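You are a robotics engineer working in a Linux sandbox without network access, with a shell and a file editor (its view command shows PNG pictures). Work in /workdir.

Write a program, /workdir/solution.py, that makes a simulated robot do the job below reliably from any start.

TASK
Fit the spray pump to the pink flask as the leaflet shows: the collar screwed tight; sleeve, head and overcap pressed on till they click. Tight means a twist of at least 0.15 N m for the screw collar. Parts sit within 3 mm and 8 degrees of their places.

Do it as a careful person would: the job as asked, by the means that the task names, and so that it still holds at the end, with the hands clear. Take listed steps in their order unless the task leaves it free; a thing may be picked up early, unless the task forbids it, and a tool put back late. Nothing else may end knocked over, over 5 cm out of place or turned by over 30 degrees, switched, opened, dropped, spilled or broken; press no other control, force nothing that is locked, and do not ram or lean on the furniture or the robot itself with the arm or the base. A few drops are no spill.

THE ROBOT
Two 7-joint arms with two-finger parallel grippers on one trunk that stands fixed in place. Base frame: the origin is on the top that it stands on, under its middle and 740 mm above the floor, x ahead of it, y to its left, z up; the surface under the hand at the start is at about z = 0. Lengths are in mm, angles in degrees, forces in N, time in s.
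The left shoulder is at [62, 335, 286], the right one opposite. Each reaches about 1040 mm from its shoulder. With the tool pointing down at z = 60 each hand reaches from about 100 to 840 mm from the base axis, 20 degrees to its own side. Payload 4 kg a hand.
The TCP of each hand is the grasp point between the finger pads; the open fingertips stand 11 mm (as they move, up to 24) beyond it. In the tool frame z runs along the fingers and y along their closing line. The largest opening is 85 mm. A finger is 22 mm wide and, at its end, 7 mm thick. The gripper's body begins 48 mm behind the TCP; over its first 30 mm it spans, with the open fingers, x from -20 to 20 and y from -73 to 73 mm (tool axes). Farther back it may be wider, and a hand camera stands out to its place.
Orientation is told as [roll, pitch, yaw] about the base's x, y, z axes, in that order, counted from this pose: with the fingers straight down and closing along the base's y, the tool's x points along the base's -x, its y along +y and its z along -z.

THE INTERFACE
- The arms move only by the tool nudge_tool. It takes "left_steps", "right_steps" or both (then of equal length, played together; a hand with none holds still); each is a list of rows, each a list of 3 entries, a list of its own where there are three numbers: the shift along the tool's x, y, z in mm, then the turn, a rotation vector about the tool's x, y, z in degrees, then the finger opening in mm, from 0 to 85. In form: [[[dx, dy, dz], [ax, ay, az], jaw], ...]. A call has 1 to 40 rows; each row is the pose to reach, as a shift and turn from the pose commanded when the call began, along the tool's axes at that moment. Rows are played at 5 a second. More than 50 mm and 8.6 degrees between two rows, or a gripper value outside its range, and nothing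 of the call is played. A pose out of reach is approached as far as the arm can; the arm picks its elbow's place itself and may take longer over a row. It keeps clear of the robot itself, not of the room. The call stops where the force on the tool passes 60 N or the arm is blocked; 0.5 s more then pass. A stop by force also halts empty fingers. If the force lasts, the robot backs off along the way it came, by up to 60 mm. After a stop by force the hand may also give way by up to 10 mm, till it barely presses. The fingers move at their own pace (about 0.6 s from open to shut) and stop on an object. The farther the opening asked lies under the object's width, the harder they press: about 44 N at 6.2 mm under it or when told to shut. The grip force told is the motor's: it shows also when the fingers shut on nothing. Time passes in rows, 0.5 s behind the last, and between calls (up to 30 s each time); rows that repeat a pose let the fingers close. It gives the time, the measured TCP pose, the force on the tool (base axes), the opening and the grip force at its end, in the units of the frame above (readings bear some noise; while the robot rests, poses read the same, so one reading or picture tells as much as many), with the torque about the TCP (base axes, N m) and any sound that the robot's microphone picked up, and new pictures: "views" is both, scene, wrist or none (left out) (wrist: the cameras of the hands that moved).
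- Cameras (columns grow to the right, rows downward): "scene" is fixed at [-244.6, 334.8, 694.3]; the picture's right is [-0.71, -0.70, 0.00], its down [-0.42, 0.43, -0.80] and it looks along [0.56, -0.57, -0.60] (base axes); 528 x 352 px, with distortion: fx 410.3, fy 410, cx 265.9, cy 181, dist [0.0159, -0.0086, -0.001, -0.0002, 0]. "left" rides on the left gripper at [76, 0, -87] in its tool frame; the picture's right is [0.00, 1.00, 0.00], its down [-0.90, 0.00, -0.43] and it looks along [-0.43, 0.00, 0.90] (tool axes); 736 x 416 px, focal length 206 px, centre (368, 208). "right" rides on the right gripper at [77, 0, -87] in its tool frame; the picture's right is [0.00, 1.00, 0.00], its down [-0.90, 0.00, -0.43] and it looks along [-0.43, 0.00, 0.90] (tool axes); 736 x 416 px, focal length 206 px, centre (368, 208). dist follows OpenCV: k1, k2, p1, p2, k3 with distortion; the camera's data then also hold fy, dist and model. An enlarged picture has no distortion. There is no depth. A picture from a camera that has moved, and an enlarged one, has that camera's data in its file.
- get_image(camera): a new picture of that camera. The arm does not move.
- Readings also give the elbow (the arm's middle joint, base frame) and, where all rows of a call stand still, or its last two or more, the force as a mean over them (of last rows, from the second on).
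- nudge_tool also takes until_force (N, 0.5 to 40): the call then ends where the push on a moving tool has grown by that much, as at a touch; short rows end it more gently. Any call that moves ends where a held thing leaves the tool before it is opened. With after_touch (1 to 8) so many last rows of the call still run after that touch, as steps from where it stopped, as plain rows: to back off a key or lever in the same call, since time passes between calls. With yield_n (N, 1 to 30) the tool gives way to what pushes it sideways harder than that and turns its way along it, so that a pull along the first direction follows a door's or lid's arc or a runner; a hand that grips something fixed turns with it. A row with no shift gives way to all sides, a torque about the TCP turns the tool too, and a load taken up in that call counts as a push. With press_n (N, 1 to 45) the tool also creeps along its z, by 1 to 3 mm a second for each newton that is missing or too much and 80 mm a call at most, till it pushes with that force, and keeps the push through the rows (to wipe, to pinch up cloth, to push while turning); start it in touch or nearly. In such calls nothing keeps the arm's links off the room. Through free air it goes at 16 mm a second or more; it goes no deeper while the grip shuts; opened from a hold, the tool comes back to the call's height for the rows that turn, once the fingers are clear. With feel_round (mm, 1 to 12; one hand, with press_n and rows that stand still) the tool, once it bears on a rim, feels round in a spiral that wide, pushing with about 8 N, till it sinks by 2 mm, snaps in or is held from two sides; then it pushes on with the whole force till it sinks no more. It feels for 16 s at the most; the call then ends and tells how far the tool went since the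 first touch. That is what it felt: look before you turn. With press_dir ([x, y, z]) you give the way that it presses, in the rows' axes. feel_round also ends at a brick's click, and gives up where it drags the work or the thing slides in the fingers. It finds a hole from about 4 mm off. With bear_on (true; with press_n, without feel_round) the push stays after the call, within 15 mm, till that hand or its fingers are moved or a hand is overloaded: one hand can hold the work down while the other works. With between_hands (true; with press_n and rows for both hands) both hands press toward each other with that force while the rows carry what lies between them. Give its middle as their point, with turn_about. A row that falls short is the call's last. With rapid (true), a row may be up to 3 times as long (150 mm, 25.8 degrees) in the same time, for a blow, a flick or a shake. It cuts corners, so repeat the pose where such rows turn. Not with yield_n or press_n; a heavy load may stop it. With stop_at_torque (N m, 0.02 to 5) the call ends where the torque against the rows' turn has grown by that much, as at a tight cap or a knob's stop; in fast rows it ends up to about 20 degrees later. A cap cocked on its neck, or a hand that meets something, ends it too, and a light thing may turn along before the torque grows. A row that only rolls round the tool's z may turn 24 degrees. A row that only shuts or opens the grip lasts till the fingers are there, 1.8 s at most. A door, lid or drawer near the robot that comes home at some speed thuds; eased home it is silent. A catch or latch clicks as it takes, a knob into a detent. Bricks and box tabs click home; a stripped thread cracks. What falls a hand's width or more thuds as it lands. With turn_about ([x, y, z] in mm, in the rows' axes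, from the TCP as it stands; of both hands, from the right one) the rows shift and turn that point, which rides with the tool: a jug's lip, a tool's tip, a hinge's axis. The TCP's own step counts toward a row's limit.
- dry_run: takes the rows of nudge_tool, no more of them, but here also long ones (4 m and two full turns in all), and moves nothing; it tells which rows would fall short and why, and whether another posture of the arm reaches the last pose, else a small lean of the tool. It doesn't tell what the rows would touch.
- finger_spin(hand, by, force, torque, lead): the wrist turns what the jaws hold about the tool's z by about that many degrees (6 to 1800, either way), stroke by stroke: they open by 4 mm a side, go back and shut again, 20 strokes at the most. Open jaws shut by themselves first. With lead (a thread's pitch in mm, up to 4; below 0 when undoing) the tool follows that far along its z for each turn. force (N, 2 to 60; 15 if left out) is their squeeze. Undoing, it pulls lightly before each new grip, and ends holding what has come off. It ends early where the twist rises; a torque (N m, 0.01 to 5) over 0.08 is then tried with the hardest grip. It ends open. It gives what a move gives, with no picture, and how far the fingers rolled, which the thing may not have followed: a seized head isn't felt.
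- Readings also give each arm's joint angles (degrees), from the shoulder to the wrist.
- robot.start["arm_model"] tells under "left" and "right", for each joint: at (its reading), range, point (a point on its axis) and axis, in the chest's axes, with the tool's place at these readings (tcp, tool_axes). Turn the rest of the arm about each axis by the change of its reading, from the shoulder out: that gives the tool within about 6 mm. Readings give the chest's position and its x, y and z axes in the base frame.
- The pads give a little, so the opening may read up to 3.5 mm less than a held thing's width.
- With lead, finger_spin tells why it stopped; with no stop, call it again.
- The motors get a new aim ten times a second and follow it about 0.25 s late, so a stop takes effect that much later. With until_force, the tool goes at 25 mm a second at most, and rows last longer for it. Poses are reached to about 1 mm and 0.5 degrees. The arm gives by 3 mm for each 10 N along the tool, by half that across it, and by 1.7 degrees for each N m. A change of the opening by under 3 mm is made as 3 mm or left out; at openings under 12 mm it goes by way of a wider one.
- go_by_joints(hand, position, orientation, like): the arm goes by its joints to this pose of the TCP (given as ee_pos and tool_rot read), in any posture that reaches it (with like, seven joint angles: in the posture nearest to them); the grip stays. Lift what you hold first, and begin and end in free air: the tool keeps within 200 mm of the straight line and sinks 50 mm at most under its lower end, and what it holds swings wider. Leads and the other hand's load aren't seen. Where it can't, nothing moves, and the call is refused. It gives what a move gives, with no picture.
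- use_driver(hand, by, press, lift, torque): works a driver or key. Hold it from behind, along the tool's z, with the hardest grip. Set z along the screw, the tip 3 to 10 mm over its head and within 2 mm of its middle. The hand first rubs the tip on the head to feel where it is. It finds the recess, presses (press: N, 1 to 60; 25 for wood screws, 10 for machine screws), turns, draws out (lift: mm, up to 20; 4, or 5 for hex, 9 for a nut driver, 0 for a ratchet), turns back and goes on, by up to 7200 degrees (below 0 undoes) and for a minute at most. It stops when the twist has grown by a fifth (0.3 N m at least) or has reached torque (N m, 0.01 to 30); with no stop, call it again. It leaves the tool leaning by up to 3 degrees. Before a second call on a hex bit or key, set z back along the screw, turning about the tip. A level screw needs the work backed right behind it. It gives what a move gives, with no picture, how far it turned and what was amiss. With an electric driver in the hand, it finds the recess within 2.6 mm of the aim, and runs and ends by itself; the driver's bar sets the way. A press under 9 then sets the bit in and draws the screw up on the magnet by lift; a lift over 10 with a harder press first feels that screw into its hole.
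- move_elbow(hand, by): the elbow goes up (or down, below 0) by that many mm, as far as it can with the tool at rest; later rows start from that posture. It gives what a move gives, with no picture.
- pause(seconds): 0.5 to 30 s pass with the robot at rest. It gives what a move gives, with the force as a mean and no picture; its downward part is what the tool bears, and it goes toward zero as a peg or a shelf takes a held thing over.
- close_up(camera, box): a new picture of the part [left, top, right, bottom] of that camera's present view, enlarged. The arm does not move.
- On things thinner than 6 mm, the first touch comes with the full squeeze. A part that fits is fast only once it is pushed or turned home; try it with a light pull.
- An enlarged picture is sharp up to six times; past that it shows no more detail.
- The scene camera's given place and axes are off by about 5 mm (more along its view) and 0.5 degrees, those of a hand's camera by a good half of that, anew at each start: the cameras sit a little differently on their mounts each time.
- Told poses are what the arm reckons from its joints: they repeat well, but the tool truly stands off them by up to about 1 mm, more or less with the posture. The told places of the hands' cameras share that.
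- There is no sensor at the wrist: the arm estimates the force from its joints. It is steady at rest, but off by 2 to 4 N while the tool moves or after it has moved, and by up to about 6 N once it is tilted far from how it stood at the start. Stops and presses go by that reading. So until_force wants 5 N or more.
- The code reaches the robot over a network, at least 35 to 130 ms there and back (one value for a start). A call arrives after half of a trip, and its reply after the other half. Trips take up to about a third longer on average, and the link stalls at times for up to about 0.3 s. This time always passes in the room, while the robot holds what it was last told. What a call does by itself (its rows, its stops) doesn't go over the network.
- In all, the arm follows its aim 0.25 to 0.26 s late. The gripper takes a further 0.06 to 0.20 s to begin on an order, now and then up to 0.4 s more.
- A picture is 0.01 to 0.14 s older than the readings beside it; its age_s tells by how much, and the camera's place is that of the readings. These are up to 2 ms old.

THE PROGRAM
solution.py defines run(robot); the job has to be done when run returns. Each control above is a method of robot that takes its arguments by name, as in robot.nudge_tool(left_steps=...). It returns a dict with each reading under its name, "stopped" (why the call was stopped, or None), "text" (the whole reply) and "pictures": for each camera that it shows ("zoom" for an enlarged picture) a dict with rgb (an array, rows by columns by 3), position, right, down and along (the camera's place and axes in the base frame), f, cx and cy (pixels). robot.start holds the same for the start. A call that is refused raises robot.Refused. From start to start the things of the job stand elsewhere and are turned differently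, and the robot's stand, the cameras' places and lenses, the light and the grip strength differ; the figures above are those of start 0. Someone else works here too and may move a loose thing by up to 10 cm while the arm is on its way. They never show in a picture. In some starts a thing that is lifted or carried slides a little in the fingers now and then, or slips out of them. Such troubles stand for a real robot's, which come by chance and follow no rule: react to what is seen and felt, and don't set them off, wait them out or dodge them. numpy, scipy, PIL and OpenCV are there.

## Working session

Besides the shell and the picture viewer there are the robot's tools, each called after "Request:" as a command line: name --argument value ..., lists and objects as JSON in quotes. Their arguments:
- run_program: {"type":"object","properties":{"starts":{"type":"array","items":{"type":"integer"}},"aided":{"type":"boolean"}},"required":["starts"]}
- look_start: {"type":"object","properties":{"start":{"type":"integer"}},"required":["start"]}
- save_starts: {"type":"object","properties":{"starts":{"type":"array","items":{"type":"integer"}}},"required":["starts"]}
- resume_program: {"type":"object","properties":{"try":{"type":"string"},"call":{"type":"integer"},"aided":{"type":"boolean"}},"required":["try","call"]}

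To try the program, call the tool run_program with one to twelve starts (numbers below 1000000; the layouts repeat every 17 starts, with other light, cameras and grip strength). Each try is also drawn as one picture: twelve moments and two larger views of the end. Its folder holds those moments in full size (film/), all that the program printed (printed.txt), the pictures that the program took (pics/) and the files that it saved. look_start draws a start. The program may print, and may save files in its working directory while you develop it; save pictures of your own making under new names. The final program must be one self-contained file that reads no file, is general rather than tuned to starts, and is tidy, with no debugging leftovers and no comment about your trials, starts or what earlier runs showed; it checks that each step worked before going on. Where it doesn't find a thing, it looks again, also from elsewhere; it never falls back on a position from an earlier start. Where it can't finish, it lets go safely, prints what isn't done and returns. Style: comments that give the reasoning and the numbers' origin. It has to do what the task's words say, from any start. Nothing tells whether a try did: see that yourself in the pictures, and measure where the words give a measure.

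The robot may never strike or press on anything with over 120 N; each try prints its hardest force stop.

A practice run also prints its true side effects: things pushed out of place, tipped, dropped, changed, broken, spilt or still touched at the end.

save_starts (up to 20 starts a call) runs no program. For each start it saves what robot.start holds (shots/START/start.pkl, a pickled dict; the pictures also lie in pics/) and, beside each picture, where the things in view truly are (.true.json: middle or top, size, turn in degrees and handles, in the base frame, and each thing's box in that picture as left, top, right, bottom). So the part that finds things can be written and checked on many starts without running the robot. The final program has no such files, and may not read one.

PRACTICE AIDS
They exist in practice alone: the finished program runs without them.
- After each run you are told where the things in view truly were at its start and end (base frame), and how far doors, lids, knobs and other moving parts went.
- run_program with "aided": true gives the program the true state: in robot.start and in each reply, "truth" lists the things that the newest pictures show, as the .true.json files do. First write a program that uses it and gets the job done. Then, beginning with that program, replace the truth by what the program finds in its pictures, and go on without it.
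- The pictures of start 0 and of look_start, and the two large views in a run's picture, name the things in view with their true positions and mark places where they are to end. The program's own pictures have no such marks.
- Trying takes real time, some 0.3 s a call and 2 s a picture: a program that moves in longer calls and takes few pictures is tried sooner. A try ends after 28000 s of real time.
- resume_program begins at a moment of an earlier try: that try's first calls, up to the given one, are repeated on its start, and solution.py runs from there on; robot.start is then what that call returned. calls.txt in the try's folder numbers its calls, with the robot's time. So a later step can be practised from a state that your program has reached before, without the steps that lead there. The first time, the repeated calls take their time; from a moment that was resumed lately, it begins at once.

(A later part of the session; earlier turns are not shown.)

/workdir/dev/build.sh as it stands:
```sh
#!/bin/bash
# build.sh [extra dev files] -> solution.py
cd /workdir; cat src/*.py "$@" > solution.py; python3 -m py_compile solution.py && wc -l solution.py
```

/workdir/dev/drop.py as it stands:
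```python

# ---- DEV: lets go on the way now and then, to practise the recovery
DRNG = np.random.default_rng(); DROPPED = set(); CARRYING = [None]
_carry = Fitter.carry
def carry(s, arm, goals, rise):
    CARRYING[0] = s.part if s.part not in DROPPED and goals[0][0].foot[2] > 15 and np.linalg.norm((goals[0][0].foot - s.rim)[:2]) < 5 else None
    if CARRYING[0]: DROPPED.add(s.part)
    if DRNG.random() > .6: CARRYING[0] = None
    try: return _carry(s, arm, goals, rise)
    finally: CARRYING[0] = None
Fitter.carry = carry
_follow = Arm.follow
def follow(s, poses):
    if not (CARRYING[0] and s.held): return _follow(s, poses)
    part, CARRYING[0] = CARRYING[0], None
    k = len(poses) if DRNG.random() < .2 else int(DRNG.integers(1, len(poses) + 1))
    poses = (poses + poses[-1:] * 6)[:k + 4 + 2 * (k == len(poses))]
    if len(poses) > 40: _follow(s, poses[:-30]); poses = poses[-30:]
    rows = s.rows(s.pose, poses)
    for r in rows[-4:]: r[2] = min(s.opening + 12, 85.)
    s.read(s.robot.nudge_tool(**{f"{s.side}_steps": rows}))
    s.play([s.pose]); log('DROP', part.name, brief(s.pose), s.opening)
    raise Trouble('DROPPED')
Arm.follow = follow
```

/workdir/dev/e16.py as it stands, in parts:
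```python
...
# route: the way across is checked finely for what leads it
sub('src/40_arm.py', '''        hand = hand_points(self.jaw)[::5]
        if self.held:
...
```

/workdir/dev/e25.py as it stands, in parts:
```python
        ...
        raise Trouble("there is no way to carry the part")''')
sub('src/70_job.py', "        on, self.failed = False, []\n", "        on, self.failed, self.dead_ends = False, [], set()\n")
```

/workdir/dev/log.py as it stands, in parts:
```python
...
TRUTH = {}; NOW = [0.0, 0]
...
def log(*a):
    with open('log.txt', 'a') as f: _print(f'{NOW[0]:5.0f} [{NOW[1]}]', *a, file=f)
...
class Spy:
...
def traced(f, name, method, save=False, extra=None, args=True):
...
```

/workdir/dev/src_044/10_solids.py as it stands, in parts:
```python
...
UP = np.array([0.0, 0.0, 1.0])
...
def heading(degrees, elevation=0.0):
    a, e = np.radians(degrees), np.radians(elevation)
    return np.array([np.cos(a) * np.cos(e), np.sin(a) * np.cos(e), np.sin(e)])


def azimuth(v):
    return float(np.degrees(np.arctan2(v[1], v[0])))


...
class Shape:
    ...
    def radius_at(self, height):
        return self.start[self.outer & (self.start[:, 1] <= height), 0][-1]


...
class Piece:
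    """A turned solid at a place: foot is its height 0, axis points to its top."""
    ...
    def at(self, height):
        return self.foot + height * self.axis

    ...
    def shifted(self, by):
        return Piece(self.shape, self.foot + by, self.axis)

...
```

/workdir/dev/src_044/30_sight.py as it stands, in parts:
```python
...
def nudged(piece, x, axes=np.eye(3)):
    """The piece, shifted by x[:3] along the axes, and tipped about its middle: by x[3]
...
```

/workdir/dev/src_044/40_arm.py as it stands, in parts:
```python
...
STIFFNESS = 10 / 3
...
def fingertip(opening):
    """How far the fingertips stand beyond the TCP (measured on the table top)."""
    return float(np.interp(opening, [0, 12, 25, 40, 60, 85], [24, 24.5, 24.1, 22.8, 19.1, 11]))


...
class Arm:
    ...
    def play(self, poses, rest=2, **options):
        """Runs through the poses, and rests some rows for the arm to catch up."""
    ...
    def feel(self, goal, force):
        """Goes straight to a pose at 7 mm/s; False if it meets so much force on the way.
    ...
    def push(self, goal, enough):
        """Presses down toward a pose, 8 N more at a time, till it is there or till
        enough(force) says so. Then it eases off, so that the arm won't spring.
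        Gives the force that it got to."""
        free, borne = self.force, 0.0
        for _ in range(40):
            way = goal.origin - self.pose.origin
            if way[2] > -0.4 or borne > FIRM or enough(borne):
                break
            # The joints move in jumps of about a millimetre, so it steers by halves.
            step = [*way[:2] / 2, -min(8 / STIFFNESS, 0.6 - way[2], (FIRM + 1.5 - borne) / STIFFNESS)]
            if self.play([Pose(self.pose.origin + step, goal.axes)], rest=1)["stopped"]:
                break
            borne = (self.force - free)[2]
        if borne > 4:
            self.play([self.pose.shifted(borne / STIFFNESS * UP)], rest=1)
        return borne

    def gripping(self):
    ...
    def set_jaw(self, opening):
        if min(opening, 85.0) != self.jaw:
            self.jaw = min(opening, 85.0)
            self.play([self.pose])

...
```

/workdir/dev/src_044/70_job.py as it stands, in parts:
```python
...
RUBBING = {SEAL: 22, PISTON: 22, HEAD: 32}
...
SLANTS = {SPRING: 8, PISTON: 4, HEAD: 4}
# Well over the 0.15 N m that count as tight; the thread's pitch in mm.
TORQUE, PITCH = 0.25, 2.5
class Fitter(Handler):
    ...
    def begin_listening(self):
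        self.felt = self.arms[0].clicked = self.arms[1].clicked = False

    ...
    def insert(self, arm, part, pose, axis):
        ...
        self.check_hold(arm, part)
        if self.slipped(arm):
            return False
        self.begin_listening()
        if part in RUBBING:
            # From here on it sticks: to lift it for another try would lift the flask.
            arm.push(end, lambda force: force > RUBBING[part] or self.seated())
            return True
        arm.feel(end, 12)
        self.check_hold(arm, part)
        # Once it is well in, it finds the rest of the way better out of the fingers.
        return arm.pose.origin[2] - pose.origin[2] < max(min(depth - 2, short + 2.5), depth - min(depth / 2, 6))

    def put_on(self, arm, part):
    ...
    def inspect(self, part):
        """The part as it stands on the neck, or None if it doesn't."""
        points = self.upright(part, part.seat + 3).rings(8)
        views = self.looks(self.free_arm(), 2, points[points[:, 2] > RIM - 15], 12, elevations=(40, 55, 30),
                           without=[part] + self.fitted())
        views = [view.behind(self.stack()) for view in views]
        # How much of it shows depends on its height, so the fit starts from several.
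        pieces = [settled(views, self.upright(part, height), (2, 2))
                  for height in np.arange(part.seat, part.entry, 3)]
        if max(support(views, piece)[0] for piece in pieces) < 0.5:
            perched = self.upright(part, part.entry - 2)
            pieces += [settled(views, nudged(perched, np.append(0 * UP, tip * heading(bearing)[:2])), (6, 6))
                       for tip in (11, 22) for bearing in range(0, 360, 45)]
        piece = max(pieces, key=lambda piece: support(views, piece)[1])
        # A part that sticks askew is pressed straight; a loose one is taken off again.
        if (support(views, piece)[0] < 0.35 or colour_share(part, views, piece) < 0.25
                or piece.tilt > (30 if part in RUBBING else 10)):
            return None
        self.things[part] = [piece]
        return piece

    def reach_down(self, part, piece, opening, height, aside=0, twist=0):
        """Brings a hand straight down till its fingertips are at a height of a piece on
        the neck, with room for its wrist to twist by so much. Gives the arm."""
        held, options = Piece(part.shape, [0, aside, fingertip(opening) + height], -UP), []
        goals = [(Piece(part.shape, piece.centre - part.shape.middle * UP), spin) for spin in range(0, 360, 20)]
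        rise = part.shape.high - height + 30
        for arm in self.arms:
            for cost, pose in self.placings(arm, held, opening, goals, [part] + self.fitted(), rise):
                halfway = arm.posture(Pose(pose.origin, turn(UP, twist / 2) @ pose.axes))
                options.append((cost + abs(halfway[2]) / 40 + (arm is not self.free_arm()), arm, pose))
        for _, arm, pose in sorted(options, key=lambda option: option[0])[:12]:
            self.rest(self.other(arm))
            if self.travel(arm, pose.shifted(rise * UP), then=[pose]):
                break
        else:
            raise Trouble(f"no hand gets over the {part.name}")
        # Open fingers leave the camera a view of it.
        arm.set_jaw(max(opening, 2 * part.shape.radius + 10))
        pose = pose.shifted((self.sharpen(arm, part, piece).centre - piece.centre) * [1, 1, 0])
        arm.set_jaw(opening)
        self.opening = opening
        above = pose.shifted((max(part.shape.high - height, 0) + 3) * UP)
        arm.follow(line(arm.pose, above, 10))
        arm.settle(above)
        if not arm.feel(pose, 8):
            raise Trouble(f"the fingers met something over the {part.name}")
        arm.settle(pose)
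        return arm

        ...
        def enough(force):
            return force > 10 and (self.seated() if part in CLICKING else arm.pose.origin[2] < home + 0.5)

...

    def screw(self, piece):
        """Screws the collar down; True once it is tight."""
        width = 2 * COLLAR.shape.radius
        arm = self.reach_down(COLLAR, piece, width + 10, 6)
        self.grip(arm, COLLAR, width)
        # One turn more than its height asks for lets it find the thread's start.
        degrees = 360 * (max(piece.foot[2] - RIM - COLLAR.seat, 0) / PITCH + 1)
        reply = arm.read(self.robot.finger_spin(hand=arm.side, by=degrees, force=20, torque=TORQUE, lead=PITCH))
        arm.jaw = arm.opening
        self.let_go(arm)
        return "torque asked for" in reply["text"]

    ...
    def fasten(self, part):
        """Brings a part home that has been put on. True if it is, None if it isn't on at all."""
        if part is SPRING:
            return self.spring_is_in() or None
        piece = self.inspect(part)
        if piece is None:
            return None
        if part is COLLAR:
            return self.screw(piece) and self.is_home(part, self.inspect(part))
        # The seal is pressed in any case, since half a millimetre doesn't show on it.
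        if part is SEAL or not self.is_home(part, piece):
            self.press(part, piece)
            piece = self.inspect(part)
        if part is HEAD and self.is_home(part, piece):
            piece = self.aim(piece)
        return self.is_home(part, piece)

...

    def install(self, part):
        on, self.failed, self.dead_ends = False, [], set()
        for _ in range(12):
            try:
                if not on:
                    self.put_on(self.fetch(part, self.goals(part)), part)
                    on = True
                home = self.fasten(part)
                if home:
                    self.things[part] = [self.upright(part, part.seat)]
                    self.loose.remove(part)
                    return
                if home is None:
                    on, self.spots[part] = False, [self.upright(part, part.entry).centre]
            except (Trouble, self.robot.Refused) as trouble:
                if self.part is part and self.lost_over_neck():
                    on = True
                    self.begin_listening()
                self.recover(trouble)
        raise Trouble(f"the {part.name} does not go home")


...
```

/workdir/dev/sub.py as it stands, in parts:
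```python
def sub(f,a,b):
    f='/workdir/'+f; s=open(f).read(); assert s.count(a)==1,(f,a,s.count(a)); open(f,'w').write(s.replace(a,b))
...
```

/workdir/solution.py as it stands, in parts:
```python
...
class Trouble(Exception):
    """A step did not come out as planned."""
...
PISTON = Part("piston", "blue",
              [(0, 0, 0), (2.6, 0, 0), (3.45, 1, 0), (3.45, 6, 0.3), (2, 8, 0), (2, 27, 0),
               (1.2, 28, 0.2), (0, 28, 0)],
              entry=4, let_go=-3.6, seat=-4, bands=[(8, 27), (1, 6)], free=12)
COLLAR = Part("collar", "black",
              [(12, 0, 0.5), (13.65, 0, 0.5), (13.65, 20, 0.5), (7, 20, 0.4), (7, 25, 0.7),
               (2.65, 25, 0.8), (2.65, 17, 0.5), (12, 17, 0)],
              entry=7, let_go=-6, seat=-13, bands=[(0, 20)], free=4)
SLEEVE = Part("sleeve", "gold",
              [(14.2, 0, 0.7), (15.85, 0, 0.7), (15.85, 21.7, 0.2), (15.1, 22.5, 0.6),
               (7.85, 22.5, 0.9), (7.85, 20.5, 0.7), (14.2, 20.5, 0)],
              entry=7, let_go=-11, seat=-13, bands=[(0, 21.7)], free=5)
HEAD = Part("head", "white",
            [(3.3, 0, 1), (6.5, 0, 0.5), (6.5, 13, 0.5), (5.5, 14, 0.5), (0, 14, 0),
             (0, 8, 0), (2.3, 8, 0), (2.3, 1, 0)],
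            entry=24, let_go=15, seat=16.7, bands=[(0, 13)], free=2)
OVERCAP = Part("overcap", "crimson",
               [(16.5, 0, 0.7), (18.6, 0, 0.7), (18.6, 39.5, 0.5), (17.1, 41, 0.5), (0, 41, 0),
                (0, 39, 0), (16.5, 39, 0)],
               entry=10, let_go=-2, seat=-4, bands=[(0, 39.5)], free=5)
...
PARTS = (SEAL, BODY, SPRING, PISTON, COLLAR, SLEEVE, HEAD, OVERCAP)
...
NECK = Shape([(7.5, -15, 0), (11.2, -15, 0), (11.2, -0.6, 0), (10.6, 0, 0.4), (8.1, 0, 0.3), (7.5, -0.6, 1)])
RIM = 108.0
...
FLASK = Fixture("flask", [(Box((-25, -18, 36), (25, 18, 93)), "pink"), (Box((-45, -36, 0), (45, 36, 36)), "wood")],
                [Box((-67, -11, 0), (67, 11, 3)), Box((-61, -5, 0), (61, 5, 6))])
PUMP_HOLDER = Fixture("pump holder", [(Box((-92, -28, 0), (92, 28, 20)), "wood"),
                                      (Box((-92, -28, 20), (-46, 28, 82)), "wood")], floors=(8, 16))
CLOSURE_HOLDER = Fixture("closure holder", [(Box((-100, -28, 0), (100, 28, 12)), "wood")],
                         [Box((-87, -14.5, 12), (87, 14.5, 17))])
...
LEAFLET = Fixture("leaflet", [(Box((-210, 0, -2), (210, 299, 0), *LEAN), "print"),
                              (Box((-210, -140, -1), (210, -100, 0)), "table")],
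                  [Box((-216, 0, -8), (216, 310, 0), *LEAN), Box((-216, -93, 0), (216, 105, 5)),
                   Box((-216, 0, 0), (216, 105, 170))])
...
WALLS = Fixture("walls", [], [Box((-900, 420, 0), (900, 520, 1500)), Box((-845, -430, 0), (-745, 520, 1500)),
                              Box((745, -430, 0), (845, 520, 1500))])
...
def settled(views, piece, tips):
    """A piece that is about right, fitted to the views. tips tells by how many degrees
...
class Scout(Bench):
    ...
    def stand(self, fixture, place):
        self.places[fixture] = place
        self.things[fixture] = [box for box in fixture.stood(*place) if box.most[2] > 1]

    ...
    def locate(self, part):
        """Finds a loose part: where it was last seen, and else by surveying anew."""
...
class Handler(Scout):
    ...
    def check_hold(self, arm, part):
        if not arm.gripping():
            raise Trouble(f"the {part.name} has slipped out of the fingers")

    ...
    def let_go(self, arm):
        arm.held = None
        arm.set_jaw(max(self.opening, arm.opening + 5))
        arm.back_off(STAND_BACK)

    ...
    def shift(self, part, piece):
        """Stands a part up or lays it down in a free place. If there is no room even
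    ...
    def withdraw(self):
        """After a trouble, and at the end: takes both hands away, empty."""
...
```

View /workdir/pics/m.png

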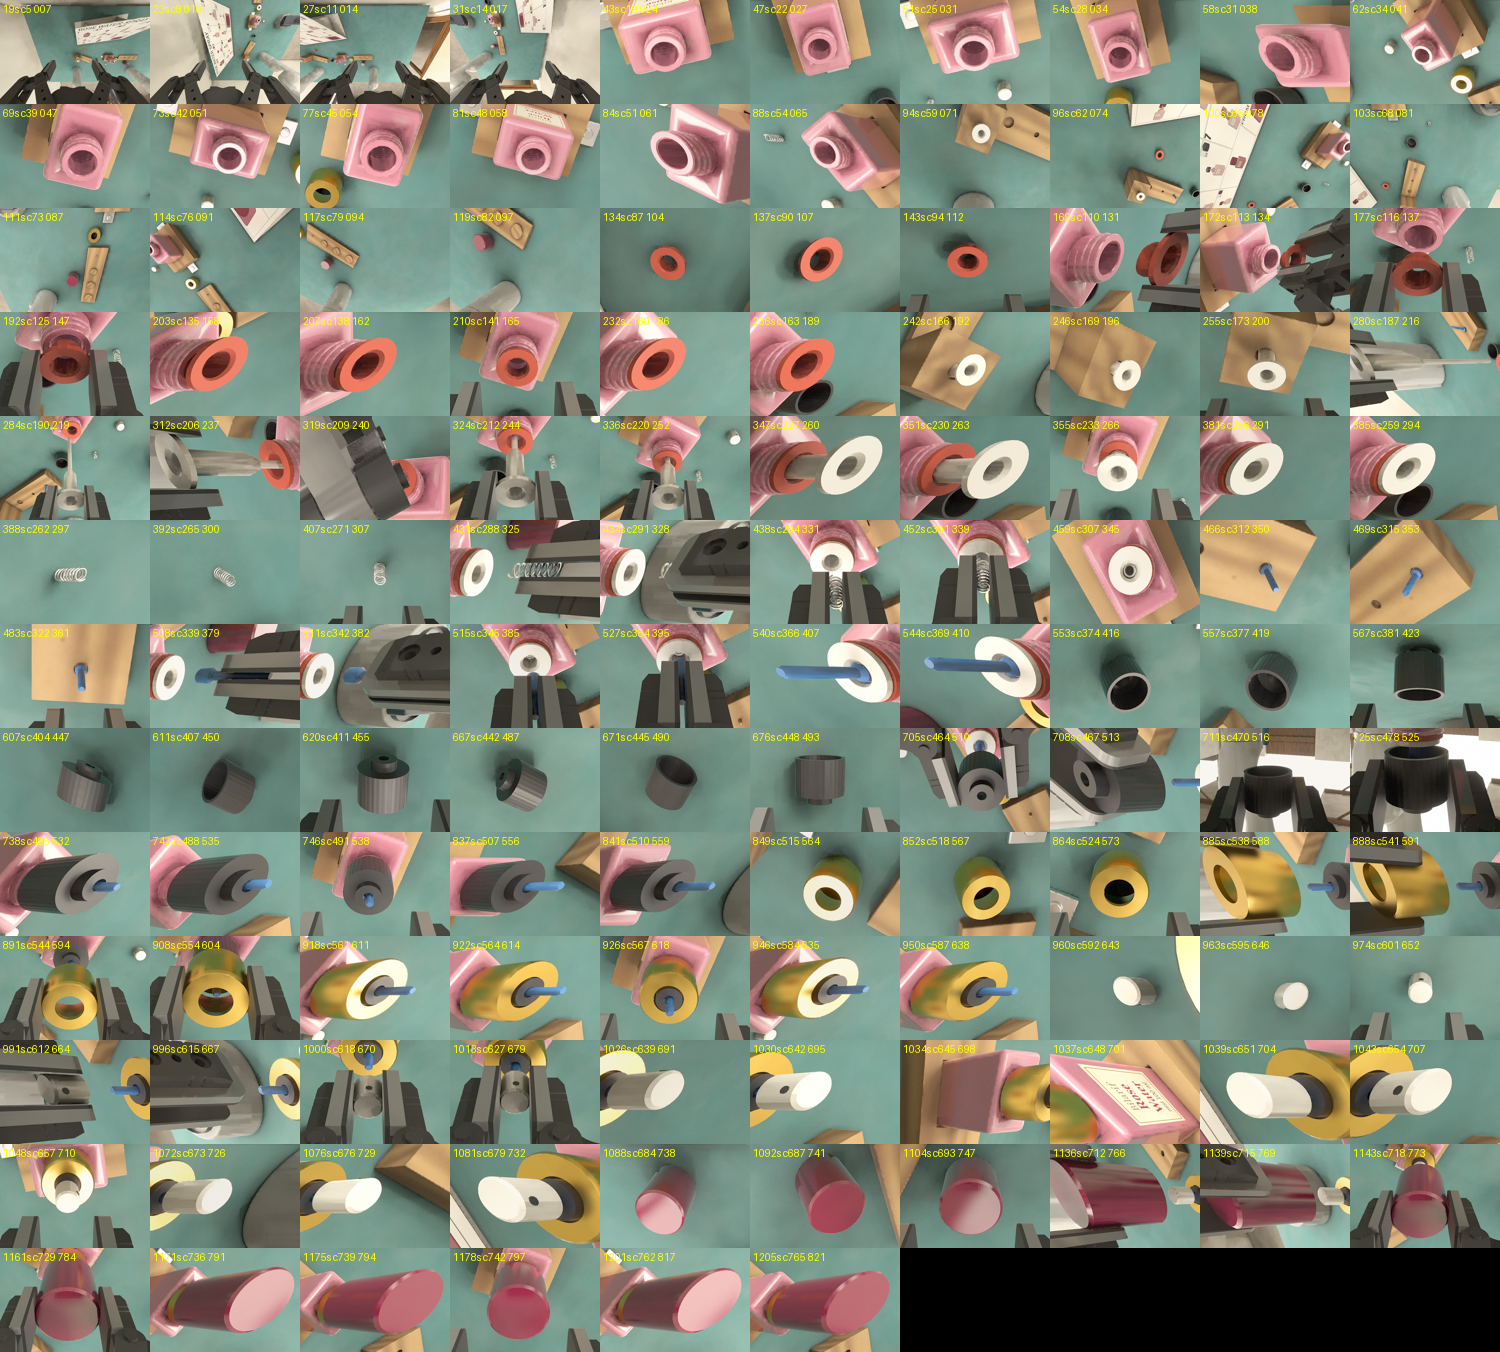

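```bash
cd /workdir/dev; cat > e28.py <<'E'
from sub import sub
A='src/40_arm.py'; J='src/70_job.py'
sub(A, '''        enough(force) says so. Then it eases off, so that the arm won't spring.
        Gives the force that it got to."""''', '''        enough(force) says so. Then it eases off. Gives the force that it got to."""''')
sub(A, '''        if borne > 4:
            self.play([self.pose.shifted(borne / STIFFNESS * UP)], rest=1)
        return borne
''', '''        self.ease(free)
        return borne

    def ease(self, free):
        """Takes off what the tool has come to bear since the force read free.
        Else the arm would spring as the fingers open, and tip the part."""
        borne = (self.force - free)[2]
        if borne > 4:
            self.play([self.pose.shifted(borne / STIFFNESS * UP)], rest=1)
''')
sub(J, '''        arm.feel(end, 12)
        self.check_hold(arm, part)
        # Once it is well in, it finds the rest of the way better out of the fingers.
        return arm.pose.origin[2] - pose.origin[2] < max(min(depth - 2, short + 2.5), depth - min(depth / 2, 6))
''', '''        free = arm.force
        arm.feel(end, 12)
        left = arm.pose.origin[2] - pose.origin[2]
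        arm.ease(free)
        self.check_hold(arm, part)
        # Once it is well in, it finds the rest of the way better out of the fingers.
        return left < max(min(depth - 2, short + 2.5), depth - min(depth / 2, 6))
''')
sub(J, '''# Well over the 0.15 N m that count''', '''# These can jam askew, by more degrees than their play allows; the pads then set them upright.
JAMMING = {PISTON: 8, COLLAR: 4}
# Well over the 0.15 N m that count''')
sub(J, '''            perched = self.upright(part, part.entry - 2)
            pieces += [settled(views, nudged(perched, np.append(0 * UP, tip * heading(bearing)[:2])), (6, 6))
                       for tip in (11, 22) for bearing in range(0, 360, 45)]
''', '''            pieces += [settled(views, nudged(self.upright(part, height), [0, 0, 0, *tip * heading(bearing)[:2]]), (6, 6))
                       for height in (part.let_go, part.entry - 2) for tip in (11, 22) for bearing in range(0, 360, 45)]
''')
sub(J, '''        # A part that sticks askew is pressed straight; a loose one is taken off again.
''', '''        # A part that sticks askew can be set straight; a loose one is taken off again.
''')
sub(J, "piece.tilt > (30 if part in RUBBING else 10)", "piece.tilt > (30 if part in (*RUBBING, *JAMMING) else 10)")
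sub(J, '''    def reach_down(self, part, piece, opening, height, aside=0, twist=0):
        """Brings a hand straight down till its fingertips are at a height of a piece on
        the neck, with room for its wrist to twist by so much. Gives the arm."""
        held, options = Piece(part.shape, [0, aside, fingertip(opening) + height], -UP), []
        goals = [(Piece(part.shape, piece.centre - part.shape.middle * UP), spin) for spin in range(0, 360, 20)]
''', '''    def reach_down(self, part, piece, opening, height, aside=0, twist=0, goals=()):
        """Brings a hand straight down till its fingertips are at a height of a piece on the
        neck, or of one of the goals, with room for its wrist to twist by so much. Gives the arm."""
        held, options = Piece(part.shape, [0, aside, fingertip(opening) + height], -UP), []
        upright = Piece(part.shape, piece.centre - part.shape.middle * UP)
        goals = goals or [(upright, spin) for spin in range(0, 360, 20)]
''')
sub(J, '''    def screw(self, piece):
''', '''    def straighten(self, part, piece):
        """Sets a part upright by shutting the fingers on it, along the way that it leans."""
        height = part.free + 2
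        width, sway = 2 * part.shape.radius_at(height), part.shape.high * np.sin(np.radians(piece.tilt))
        # It tips about the middle of its first 7 mm, which are in its seat.
        upright = Piece(part.shape, piece.at(3.5) - 3.5 * UP)
        goals = [(upright, azimuth(piece.axis) + spin) for spin in (-15, 0, 15, 165, 180, 195)]
        arm = self.reach_down(part, piece, width + 2 * sway + 8, height, goals=goals)
        arm.set_jaw(max(width - 4, 0))
        self.let_go(arm)

    def screw(self, piece):
''')
sub(J, '''        degrees = 360 * (max(piece.foot[2] - RIM - COLLAR.seat, 0) / PITCH + 1)
''', '''        degrees = min(360 * (max(piece.foot[2] - RIM - COLLAR.seat, 0) / PITCH + 1), 1800)
''')
sub(J, '''        # One turn more than its height asks for lets it find the thread's start.
''', '''        # One turn more than its height asks for lets it find the thread's start; a call takes five.
''')
sub(J, '''        piece = self.inspect(part)
        if piece is None:
            return None
        if part is COLLAR:
            return''', '''        piece = self.inspect(part)
        for _ in range(2):
            if piece and piece.tilt > JAMMING.get(part, 90):
                self.straighten(part, piece)
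                piece = self.inspect(part)
        if piece is None:
            return None
        if part is COLLAR:
            # Askew it would cross the thread, and over the rim it stands on the piston's stem.
            if piece.tilt > 8 or piece.foot[2] > RIM + 0.5:
                return None
            return''')
sub(J, '''    def install(self, part):
        on, self.failed, self.dead_ends = False, [], set()
        for _ in range(12):
            try:
                if not on:
                    self.put_on(''', '''    def mend_piston(self):
        """A collar that has gone on amiss may have dragged the piston askew by its stem."""
        collar = self.locate(COLLAR)
        if np.linalg.norm(collar.centre - self.rim) < 45 and not self.shift(COLLAR, collar):
            raise Trouble("there is no way to take the collar off")
        self.loose = list(PARTS[PARTS.index(PISTON):])
        self.begin_listening()
        self.install(PISTON, on=True)

    def install(self, part, on=False):
        self.failed, self.dead_ends = [], set()
        for attempt in range(12):
            try:
                if not on:
                    if part is COLLAR and attempt:
                        self.mend_piston()
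                    self.put_on(''')
E
python3 e28.py; cd ..; dev/build.sh; awk 'length>120' solution.py; sed -n 228,246p src/30_sight.py; cat dev/inject.py dev/xturn.py | head -80; grep -n "__len__\|__bool__\|def radius_at" -A4 src/10_solids.py
```

```text
2425 solution.py
        return np.concatenate([np.column_stack([points + side * self.wire / 2 * across, tangents, side * across, weight])
            pieces += [settled(views, nudged(self.upright(part, height), [0, 0, 0, *tip * heading(bearing)[:2]]), (6, 6))
        if len(trace.points):
            slack = max(0.2 * small.scale(piece.centre), 0.8)
            found += trace.weight @ trace.response(np.linspace(-slack, slack, 5)).max(1)
            expected += trace.weight.sum()
    return found / max(expected, 8.0), found - 1.5 * CHANCE * expected


def nudged(piece, x, axes=np.eye(3)):
    """The piece, shifted by x[:3] along the axes, and tipped about its middle: by x[3]
    about the third axis, as far as that lies across it, and by x[4] the other way."""
    across = np.cross(piece.axis, axes[:, 2])
    across = unit(across) if np.linalg.norm(across) > 1e-3 else axes[:, 0]
    tip = x[3] * np.cross(across, piece.axis) + x[4] * across
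    axis = Rotation.from_rotvec(tip, degrees=True).apply(piece.axis)
    return Piece(piece.shape, piece.centre + axes @ x[:3] - piece.shape.middle * axis, axis)


def grid(*spans, step):
    ranges = [np.linspace(-span, span, 2 * int(span / step) + 1) * (span >= step) for span in spans]

# ---- DEV: grips higher than it believes, as after a slide
_take = Fitter.take
RNG = np.random.default_rng()
def take(s, part, grasp):
    most = {SPRING: 5, PISTON: 9.5, HEAD: 6.5, COLLAR: 9, SLEEVE: 9, OVERCAP: 12, SEAL: 1.5}.get(part, 0)
    pose = pose_for(grasp.hold.held, grasp.piece, grasp.spin)
    if grasp.piece.tilt > 5 or pose.tilt > 35 or RNG.random() < .25 or part in TAKEN: most = 0
    TAKEN.add(part)
    d = pose.axes.T @ -UP * most * RNG.uniform(.55, 1)
    _take(s, part, grasp._replace(hold=grasp.hold._replace(held=grasp.hold.held.shifted(d))))
    log('INJECT', part.name, d, brief(grasp.arm.held))
    grasp.arm.held = grasp.arm.held.shifted(-d)
TAKEN = set()
Fitter.take = take

def run(robot):
    robot = Spy(robot)
    r = robot.nudge_tool(right_steps=[[[0,0,0],[0,0,0],23]]*2, views='both')
    st = dict(r); robot.start = st
    if 'left' not in st['pictures']: st['pictures']['left'] = st['pictures']['right']
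    arm = Arm(robot, 'right')
    def T():
        r = robot.get_image(camera='scene'); robot.get_image(camera='right')
        return [(n, TRUTH[n]['centre'], TRUTH[n]['tilt'], TRUTH[n].get('yaw'), TRUTH[n]['foot_top_z']) for n in TRUTH if any(k in n for k in ('head', 'piston', 'flask', 'body'))]
    log(T(), brief(arm.pose))
    axes = turn(UP, 45) @ np.diag([1., -1, -1])
    top = Pose(np.array([301.0, -99.2, 128 + 24.2 + 60]), axes)
    arm.follow(line(arm.pose, arm.pose.raised_to(230), 20)); arm.follow(arm.arc(arm.pose, top.raised_to(arm.pose.origin[2]))); arm.follow(line(arm.pose, top, 20)); arm.settle(top)
    goal = top.shifted(-60 * UP)
    log('feel', arm.feel(goal, 8)); arm.settle(goal)
    arm.set_jaw(9); log('w', arm.opening)
    for k in range(8):
        r = arm.play([Pose(arm.pose.origin, turn(UP, by) @ arm.pose.axes) for by in (3, 6, 9)])
        log(brief(arm.pose), r['right_wrist_torque'], arm.force)
        if k % 4 == 3: log(T())
    arm.set_jaw(23); arm.back_off(45); log(T())
    # light pull
    arm.feel(Pose(goal.origin, arm.pose.axes), 8); arm.set_jaw(9)
    for k in range(3):
        arm.play([arm.pose.shifted(1.0 * UP)]); log(brief(arm.pose), arm.force); log(T())
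    arm.set_jaw(23); arm.back_off(45); log(T())
132:    def radius_at(self, height):
133-        return self.start[self.outer & (self.start[:, 1] <= height), 0][-1]
134-
135-
136-class Coil(Shape):
```

```bash
cd /workdir/dev; cat > e29.py <<'E'
from sub import sub
J='src/70_job.py'
sub(J, '''            pieces += [settled(views, nudged(self.upright(part, height), [0, 0, 0, *tip * heading(bearing)[:2]]), (6, 6))
                       for height in (part.let_go, part.entry - 2) for tip in (11, 22) for bearing in range(0, 360, 45)]
''', '''            tips = [np.append(0 * UP, tip * heading(bearing)[:2]) for tip in (11, 22) for bearing in range(0, 360, 45)]
            pieces += [settled(views, nudged(self.upright(part, height), tip), (6, 6))
                       for height in (part.let_go, part.entry - 2) for tip in tips]
''')
sub(J, '''        height = part.free + 2
''', '''        # The fingertips go nearly as low as they may to put it on.
        height = part.free + 2
''')
sub('src/10_solids.py', '''        return np.concatenate([np.column_stack([points + side * self.wire / 2 * across, tangents, side * across, weight])
''', '''        return np.vstack([np.column_stack([points + side * self.wire / 2 * across, tangents, side * across, weight])
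''')
E
python3 e29.py; grep -n -A2 "np.vstack(\[np.column_stack" ../src/10_solids.py
cat > xcock.py <<'E'

# ---- DEV: resumes 044_start100 with the collar on the neck
for n in ('straighten', 'mend_piston', 'fasten'): setattr(Fitter, n, traced(getattr(Fitter, n), n, True))
def run(robot):
    robot = Spy(robot); st = dict(robot.pause(seconds=0.5)); st['pictures'] = {s: robot.get_image(camera=s)['pictures'][s] for s in ('left', 'right')}
    robot.start = st; f = Fitter(robot); log(*[(n, t['centre'], t['tilt']) for n, t in TRUTH.items() if 'collar' in n or 'piston' in n])
    for a, e in zip(f.arms, ([2.09, -2.52, -8.23, 0.03, -0.12, -0.03], [-0.3, -1, -1.88, -0.5, -0.09, 0.04])):
        a.camera_error = np.array(e); a.table = next(b.table for b in f.arms if b.table is not None) if a.table is None else a.table
    f.rim = np.array([350.29, 100.57, RIM]); f.things[NECK] = [Piece(NECK, f.rim)]
    for fx, p in ((FLASK, [350.3, 100.6, -90]), (WALLS, [350, 100, -90]), (LEAFLET, [591, 78, -93]), (PUMP_HOLDER, [319, 300, -70]), (CLOSURE_HOLDER, [340, -120, -90])): f.stand(fx, np.array(p, float))
    f.surveys = 1; f.loose = list(PARTS[4:])
    for p in PARTS[:4]: f.things[p] = [f.upright(p, p.seat)]
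    f.things[COLLAR] = [f.upright(COLLAR, -4)]; f.spots = {COLLAR: [f.rim + 10 * UP], PISTON: [f.rim + 10 * UP]}
    for p, c in ((SLEEVE, [425, -33, 11]), (HEAD, [354, -264, 7]), (OVERCAP, [267, -255, 21])):
        f.spots[p] = [np.array(c, float)]; f.things[p] = [Piece(p.shape, [c[0], c[1], 0])]
    try: f.install(COLLAR, on=True)
    except (Trouble, Missing) as t: log('STOP', t)
    f.withdraw()
E
cd ..; dev/build.sh dev/log.py dev/xcock.py; python3 -m py_compile solution.py; sed -n 444,451p runs/044_start100/calls.txt
```

```text
155:        return np.vstack([np.column_stack([points + side * self.wire / 2 * across, tangents, side * across, weight])
156-                               for side in (1, -1)])
157-
2563 solution.py
444 689.9 s nudge_tool
445 691.4 s nudge_tool
446 693.8 s nudge_tool
447 695.8 s nudge_tool
448 696.1 s dry_run
449 698.5 s nudge_tool
450 698.7 s close_up
451 698.9 s dry_run
```

```bash
cd /workdir; sed -i '156s/^ *for side/                          for side/' src/10_solids.py; sed -n 155,156p src/10_solids.py
```

```text
        return np.vstack([np.column_stack([points + side * self.wire / 2 * across, tangents, side * across, weight])
                          for side in (1, -1)])
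```

Request:
resume_program --try "044_start100" --call 371 --aided true

```text
start 100: the program crashed; ended at 557 s after 3 calls; force stops 0; side effects: none; picture: runs/045_start100/film.png
truly, at the start (base frame, mm): neck seal middle [432.0, 383.0, 5.0], turned 70.0 degrees; pump body middle [296.0, 365.0, 54.0], turned -70.0 degrees; screw collar middle [440.0, 154.0, 13.0], turned 18.0 degrees; collar sleeve middle [425.0, -33.0, 11.0], turned -165.0 degrees; spray head middle [354.0, -264.0, 7.0], turned 128.0 degrees; spray overcap middle [267.0, -255.0, 21.0], turned 144.0 degrees; pump holder middle [319.0, 300.0, 41.0], turned -70.0 degrees; square spray flask middle [350.0, 100.0, 58.0], turned -90.0 degrees; leaflet middle [591.0, 78.0, 133.0], turned -93.0 degrees; closure holder middle [340.0, -120.0, 9.0], turned -90.0 degrees
truly, at the end (base frame, mm): screw collar middle [352.0, 98.0, 115.0], turned 11.0 degrees; collar sleeve middle [425.0, -33.0, 11.0], turned -165.0 degrees; spray head middle [354.0, -264.0, 7.0], turned 128.0 degrees; spray overcap middle [267.0, -255.0, 21.0], turned 144.0 degrees; square spray flask middle [350.0, 100.0, 58.0], turned -90.0 degrees; leaflet middle [591.0, 78.0, 133.0], turned -93.0 degrees; pump holder middle [320.0, 300.0, 41.0], turned -70.0 degrees; closure holder middle [340.0, -120.0, 9.0], turned -90.0 degrees
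Traceback (most recent call last):
  File "solution.py", line 2561, in run
    try: f.install(COLLAR, on=True)
         ~~~~~~~~~^^^^^^^^^^^^^^^^^
TypeError: install() got an unexpected keyword argument 'on'
```

```bash
cd /workdir; grep -n "def install" -B1 -A8 dev/log.py dev/drop.py; cat runs/045_start100/log.txt
```

```text
dev/log.py-99-_install = Fitter.install
dev/log.py:100:def install(s, part):
dev/log.py-101-    _install(s, part)
dev/log.py-102-    if part is BODY and TRUTH: log('EMPTY', s.spring_is_in())
dev/log.py-103-Fitter.install = install
dev/log.py-104-_sampled = sampled
dev/log.py-105-_sii = Fitter.spring_is_in
dev/log.py-106-def spring_is_in(s):
dev/log.py-107-    global sampled
dev/log.py-108-    got = []
  557 [3] ('screw collar', [352.0, 98.0, 115.0], 15) ('collar sleeve', [425.0, -33.0, 11.0], 0)
```

```bash
cd /workdir; sed -i '99,103d' dev/log.py; dev/build.sh dev/log.py dev/xcock.py; python3 -m py_compile solution.py; sed -n 95,101p dev/log.py | cut -c1-120
```

```text
2558 solution.py
    r = _play(s, poses, rest, **o)
    if (rest == 1 and not o) or (o and np.linalg.norm(s.force) > 6): log(f'      {s.pose.origin} F{s.force}')
    return r
Arm.play = play
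_sampled = sampled
_sii = Fitter.spring_is_in
def spring_is_in(s):
```

Request:
resume_program --try "044_start100" --call 371 --aided true

```text
start 100: the program ran to its end; ended at 707 s after 57 calls; force stops 0; side effects: none; picture: runs/046_start100/film.png
truly, at the start (base frame, mm): neck seal middle [432.0, 383.0, 5.0], turned 70.0 degrees; pump body middle [296.0, 365.0, 54.0], turned -70.0 degrees; screw collar middle [440.0, 154.0, 13.0], turned 18.0 degrees; collar sleeve middle [425.0, -33.0, 11.0], turned -165.0 degrees; spray head middle [354.0, -264.0, 7.0], turned 128.0 degrees; spray overcap middle [267.0, -255.0, 21.0], turned 144.0 degrees; pump holder middle [319.0, 300.0, 41.0], turned -70.0 degrees; square spray flask middle [350.0, 100.0, 58.0], turned -90.0 degrees; leaflet middle [591.0, 78.0, 133.0], turned -93.0 degrees; closure holder middle [340.0, -120.0, 9.0], turned -90.0 degrees
truly, at the end (base frame, mm): pump piston middle [349.0, 100.0, 118.0], turned 136.0 degrees; screw collar middle [350.0, 100.0, 107.0], turned 175.0 degrees; collar sleeve middle [425.0, -33.0, 11.0], turned -165.0 degrees; spray head middle [354.0, -264.0, 7.0], turned 128.0 degrees; spray overcap middle [267.0, -255.0, 21.0], turned 144.0 degrees; pump holder middle [320.0, 300.0, 41.0], turned -70.0 degrees; leaflet middle [591.0, 78.0, 133.0], turned -93.0 degrees; square spray flask middle [350.0, 100.0, 58.0], turned -89.0 degrees
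```

```bash
cd /workdir; W=230 dev/L 046_start100 0 9999
```

```text
 557 [3] ('pump piston', [353, 97, 118], 15) ('screw collar', [352, 98, 115], 15) ('collar sleeve', [425, -33, 11], 0)
 563 [9] inspect collar -> <[348.9 100.31 102.39] ax[0.19 -0.14 0.97]> T[352, 98, 115] tilt15 z[98, 132] 
 588 [24] reach_down collar <[348.9 100.31 102.39] ax[0.19 -0.14 0.97]> 47.28 6 -> right T[352, 98, 115] tilt15 z[98, 132] 
 588 [25] YAW pump piston -111.0 [352, 100, 125] 3
 588 [25] YAW square spray flask -90.0 [351, 100, 62] 1
 590 [26] YAW pump piston -102.0 [350, 99, 119] 2
 590 [26] YAW square spray flask -90.0 [350, 100, 58] 0
 594 [27] straighten collar <[348.9 100.31 102.39] ax[0.19 -0.14 0.97]> -> None T[350, 100, 115] tilt0 z[102, 127] 
 600 [33] inspect collar -> <[350.58 101.1 101.44] ax[-0 -0 1.]> T[350, 100, 115] tilt0 z[102, 127] 
 615 [43] reach_down collar <[350.58 101.1 101.44] ax[-0 -0 1.]> 37.30 6 -> right T[350, 100, 115] tilt0 z[102, 127] 
 616 [45] YAW pump piston 136.0 [349, 100, 118] 3
 616 [45] YAW square spray flask -89.0 [350, 100, 58] 0
 686 [45] ! finger_spin fingers rolled: 872.0 | strokes: 7 | stopped: the twist at the wrist rose to the torque asked for
 690 [47] screw <[350.58 101.1 101.44] ax[-0 -0 1.]> -> True T[350, 100, 107] tilt0 z[95, 120] 
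 698 [53] inspect collar -> <[350.88 100.89 94.35] ax[0 -0 1.]> T[350, 100, 107] tilt0 z[95, 120] 
 698 [53] fasten collar -> True T[350, 100, 107] tilt0 z[95, 120] cpu4
 698 [53] install collar -> None T[350, 100, 107] tilt0 z[95, 120] cpu4
 707 [57] withdraw -> None 
```

Request:
resume_program --try "044_start100" --call 447 --aided true

```text
start 100: the program ran to its end; ended at 1421 s after 420 calls; force stops 0; side effects: none; picture: runs/047_start100/film.png
truly, at the start (base frame, mm): neck seal middle [432.0, 383.0, 5.0], turned 70.0 degrees; pump body middle [296.0, 365.0, 54.0], turned -70.0 degrees; screw collar middle [440.0, 154.0, 13.0], turned 18.0 degrees; collar sleeve middle [425.0, -33.0, 11.0], turned -165.0 degrees; spray head middle [354.0, -264.0, 7.0], turned 128.0 degrees; spray overcap middle [267.0, -255.0, 21.0], turned 144.0 degrees; pump holder middle [319.0, 300.0, 41.0], turned -70.0 degrees; square spray flask middle [350.0, 100.0, 58.0], turned -90.0 degrees; leaflet middle [591.0, 78.0, 133.0], turned -93.0 degrees; closure holder middle [340.0, -120.0, 9.0], turned -90.0 degrees
truly, at the end (base frame, mm): pump piston middle [351.0, 100.0, 117.0], turned -100.0 degrees; screw collar middle [350.0, 100.0, 107.0], turned -144.0 degrees; collar sleeve middle [425.0, -33.0, 11.0], turned -165.0 degrees; spray head middle [354.0, -264.0, 7.0], turned 128.0 degrees; spray overcap middle [267.0, -255.0, 21.0], turned 144.0 degrees; pump holder middle [320.0, 300.0, 41.0], turned -70.0 degrees; leaflet middle [591.0, 78.0, 133.0], turned -93.0 degrees; square spray flask middle [350.0, 100.0, 58.0], turned -89.0 degrees
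Trying again, as the collar does not go on.
```

```bash
cd /workdir; W=200 dev/L 047_start100 0 9999 | grep -v " F\[.*\] *$" | head -90
```

```text
 697 [3] ('pump piston', [354, 98, 117], 24) ('screw collar', [351, 101, 125], 4) ('collar sleeve', [425, -33, 11], 0)
 703 [9] inspect collar -> <[351.93 101.29 112.19] ax[-0.03 0.04 1 ]> T[351, 101, 125] tilt4 z[111, 139] 
 703 [9] fasten collar -> None T[351, 101, 125] tilt4 z[111, 139] 
 715 [17] examine collar [350.29 100.57 126.42] -> <[351.39 100.28 112.47] ax[-0.05 0.04 1 ]> T[351, 101, 125] tilt4 z[111, 139] cpu28
 773 [35] take collar G(right held<[0 0 30.9] ax[0 0 -1.]> spin96 open37) -> None w26.9 ([350.7 101.6 200.8] t3.6 y58) T[352, 100, 183] tilt4 z[169, 196] 
 776 [37] carry right [36] 42 -> ([200.56 100.25 33.88] t0.3 y70) 
 782 [40] ! nudge_tool stopped in row 3 (right hand): the force on the tool changed by as much as was asked; the commanded pose now lies on the row's line, as far along as the tool got
 785 [42] set_down right collar [36] -> None T[201, 100, 13] tilt0 z[0, 25] 
 787 [45] YAW pump piston -90.0 [355, 98, 117] 24
 790 [48] inspect piston -> <[353.46 99.02 103.62] ax[0.12 -0.02 0.99]> T[355, 98, 117] tilt24 z[103, 132] 
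 806 [59] reach_down piston <[353.46 99.02 103.62] ax[0.12 -0.02 0.99]> 0 31.31 -> right T[355, 98, 117] tilt24 z[103, 132] 
 809 [62] YAW pump piston -90.0 [355, 98, 118] 24
 810 [63] YAW pump piston -89.0 [355, 98, 118] 18
 810 [63] YAW square spray flask -90.0 [350, 100, 58] 1
 811 [64] YAW square spray flask -90.0 [351, 100, 58] 1
 812 [65] YAW square spray flask -89.0 [351, 100, 58] 1
 813 [66] YAW pump piston -98.0 [353, 98, 118] 13
 813 [66] YAW square spray flask -90.0 [350, 100, 58] 0
 815 [66] press piston <[353.46 99.02 103.62] ax[0.12 -0.02 0.99]> -> None T[353, 98, 118] tilt13 z[103, 132] 
 821 [72] inspect piston -> <[349.46 101.08 105.57] ax[0.12 -0.05 0.99]> T[353, 98, 118] tilt13 z[103, 132] 
 821 [72] fasten piston -> True T[353, 98, 118] tilt13 z[103, 132] cpu4
 821 [72] install piston -> None T[353, 98, 118] tilt13 z[103, 132] cpu4
 821 [72] mend_piston -> None cpu33
 835 [80] examine collar [200.39 101 11.04] -> <[199.79 100 0 ] ax[-0 -0 1.]> T[201, 100, 13] tilt0 z[0, 25] 
 866 [98] take collar G(right held<[0 0 30.9] ax[0 0 -1.]> spin342 open37) -> None w26.3 ([201 101.3 67.6] t0.0 y72) T[201, 100, 50] tilt0 z[37, 62] 
 870 [100] carry right [36] 45.00 -> ([350.2 101.09 132.5 ] t0.0 y60) 
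 878 [109] align right collar [-0 -0 1.] -> ([351.55 100.53 132.68] t0.2 y60) now([350.2 100.7 177.7] t0.2 y60) held<[-0.78 0.38 31.16] ax[0 -0 -1.]> T[350, 99, 160] tilt0 z[147, 172] cpu4
 896 [119] slipped right -> False 
 899 [120] ! nudge_tool stopped in row 9 (right hand): the force on the tool changed by as much as was asked; the commanded pose now lies on the row's line, as far along as the tool got
 904 [124] YAW pump piston -98.0 [353, 99, 117] 21
 910 [130] align right collar [-0 -0 1.] -> ([350.07 100.98 132.79] t0.3 y60) now([351.2 100.7 176.6] t0.2 y60) held<[-0.58 0.7 31.31] ax[0.01 -0 -1 ]> T[351, 100, 159] tilt0 z[146, 171] cpu3
 926 [139] slipped right -> False 
 931 [141] ! nudge_tool stopped in row 4 (right hand): the force on the tool changed by as much as was asked; the commanded pose now lies on the row's line, as far along as the tool got
 936 [145] YAW pump piston -101.0 [353, 99, 118] 21
 942 [151] align right collar [-0 -0 1.] -> ([350.12 101.18 132.48] t0.9 y60) now([349.8 100.9 176.6] t0.6 y60) held<[-1.02 0.47 31.08] ax[0.02 -0 -1 ]> T[349, 100, 159] tilt1 z[146, 171] cpu3
 960 [161] slipped right -> False 
 964 [163] ! nudge_tool stopped in row 4 (right hand): the force on the tool changed by as much as was asked; the commanded pose now lies on the row's line, as far along as the tool got
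 970 [167] YAW pump piston -101.0 [353, 100, 118] 20
 976 [173] align right collar [-0 -0 1.] -> ([349.9 101.11 132.67] t1.7 y60) now([350.1 101.3 176.8] t1.1 y60) held<[-1.21 0.41 31.16] ax[0.03 -0 -1 ]> T[350, 100, 159] tilt0 z[146, 171] cpu3
 993 [183] slipped right -> False 
 993 [184] YAW square spray flask -90.0 [349, 100, 58] 0
 996 [185] YAW square spray flask -90.0 [350, 100, 58] 0
 997 [185] ! nudge_tool stopped in row 4 (right hand): the force on the tool changed by as much as was asked; the commanded pose now lies on the row's line, as far along as the tool got
 1003 [189] YAW pump piston -101.0 [353, 100, 118] 21
 1009 [195] align right collar [-0 -0 1.] -> ([349.69 100.96 132.67] t2.4 y60) now([349.6 100.9 176.8] t1.9 y60) held<[-1.04 0.48 31.15] ax[0.04 -0 -1 ]> T[349, 100, 159] tilt0 z[146, 171] cpu3
 1023 [202] slipped right -> False 
 1023 [203] YAW square spray flask -90.0 [350, 101, 58] 0
 1028 [206] YAW square spray flask -90.0 [350, 100, 58] 0
 1034 [209] YAW pump piston -101.0 [352, 99, 116] 18
 1041 [215] align right collar [-0 -0 1.] -> ([349.52 100.75 132.67] t3.4 y60) now([347.9 100 171.7] t1.9 y60) held<[-1.34 0.23 31.14] ax[0.06 0 -1 ]> T[348, 99, 154] tilt1 z[141, 167] cpu3
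 1056 [225] align right collar [-0 -0 1.] -> ([349.21 100.56 131.44] t3.3 y60) now([348.6 100.9 177 ] t3.3 y60) held<[-1.32 0.28 29.82] ax[0.06 0 -1 ]> T[349, 101, 160] tilt0 z[148, 173] cpu3
 1073 [235] slipped right -> False 
 1073 [236] YAW square spray flask -90.0 [350, 101, 58] 0
 1077 [237] ! nudge_tool stopped in row 3 (right hand): the force on the tool changed by as much as was asked; the commanded pose now lies on the row's line, as far along as the tool got
 1080 [238] PRINT Trying again, as the collar does not go on.
 1085 [241] carry right [36] 42 -> ([199.87 100.33 32.85] t3.3 y70) 
 1098 [249] set_down right collar [36] -> None T[201, 101, 13] tilt0 z[0, 25] 
 1103 [251] withdraw -> None 
 1110 [257] examine collar [201.24 101.07 11.57] -> <[200.13 100.5 0 ] ax[-0 -0 1.]> T[201, 101, 13] tilt0 z[0, 25] 
 1113 [260] YAW pump piston -103.0 [353, 100, 117] 20
 1117 [263] inspect piston -> <[347.53 101.82 103.45] ax[0.32 -0.11 0.94]> T[353, 100, 117] tilt20 z[103, 131] 
 1141 [278] reach_down piston <[347.53 101.82 103.45] ax[0.32 -0.11 0.94]> 31.05 14 -> right T[353, 100, 117] tilt20 z[103, 131] 
 1141 [279] YAW pump piston -100.0 [350, 101, 119] 6
 1142 [280] YAW pump piston -102.0 [351, 101, 118] 7
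 1146 [281] straighten piston <[347.53 101.82 103.45] ax[0.32 -0.11 0.94]> -> None T[351, 101, 118] tilt7 z[103, 132] 
 1152 [287] inspect piston -> <[350.36 100.26 103.55] ax[0.11 0.06 0.99]> T[351, 101, 118] tilt7 z[103, 132] 
 1171 [300] reach_down piston <[350.36 100.26 103.55] ax[0.11 0.06 0.99]> 0 31.31 -> right T[351, 101, 118] tilt7 z[103, 132] 
 1172 [302] YAW square spray flask -90.0 [350, 100, 58] 0
 1173 [303] YAW pump piston -102.0 [351, 101, 118] 9
 1173 [303] YAW square spray flask -90.0 [350, 101, 58] 0
 1174 [304] YAW square spray flask -90.0 [350, 100, 58] 0
 1175 [305] YAW pump piston -101.0 [353, 100, 117] 15
 1177 [307] YAW pump piston -102.0 [353, 100, 117] 13
 1179 [307] press piston <[350.36 100.26 103.55] ax[0.11 0.06 0.99]> -> None T[353, 100, 117] tilt13 z[103, 132] 
 1185 [313] inspect piston -> <[351.32 100.45 106.12] ax[0.23 0.03 0.97]> T[353, 100, 117] tilt13 z[103, 132] 
 1185 [313] fasten piston -> False T[353, 100, 117] tilt13 z[103, 132] cpu7
 1193 [319] inspect piston -> <[351.82 99.95 105.92] ax[0.23 0.03 0.97]> T[353, 100, 117] tilt13 z[103, 132] 
 1213 [332] reach_down piston <[351.82 99.95 105.92] ax[0.23 0.03 0.97]> 24.84 14 -> right T[353, 100, 117] tilt13 z[103, 132] 
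 1213 [333] YAW pump piston -103.0 [351, 100, 118] 3
 1214 [334] YAW pump piston -102.0 [350, 100, 117] 4
 1214 [334] YAW square spray flask -90.0 [349, 100, 58] 0
 1218 [335] straighten piston <[351.82 99.95 105.92] ax[0.23 0.03 0.97]> -> None T[350, 100, 117] tilt4 z[103, 132] 
 1224 [341] inspect piston -> <[350.79 100.59 103.02] ax[0.02 0.05 1 ]> T[350, 100, 117] tilt4 z[103, 132] 
 1224 [341] fasten piston -> True T[350, 100, 117] tilt4 z[103, 132] cpu3
 1224 [341] install piston -> None T[350, 100, 117] tilt4 z[103, 132] cpu10
 1224 [341] mend_piston -> None cpu11
 1238 [349] examine collar [200.13 100.5 12.5 ] -> <[200.72 100 0 ] ax[-0 -0 1.]> T[201, 101, 13] tilt0 z[0, 25] cpu3
 1270 [365] take collar G(right held<[0 0 30.9] ax[0 0 -1.]> spin342 open37) -> None w26.9 ([201.5 102.6 68.8] t0.0 y72) T[201, 102, 49] tilt0 z[37, 62] 
 1274 [367] carry right [36] 45.00 -> ([350.02 100.54 133.7 ] t0.0 y60) 
 1283 [376] align right collar [0 0 1.] -> ([350.74 100.84 133.86] t0.2 y60) now([349.8 101.1 178.1] t0.0 y60) held<[-0.57 0.21 32.39] ax[0 -0 -1.]> T[349, 100, 159] tilt0 z[146, 171] cpu4
```

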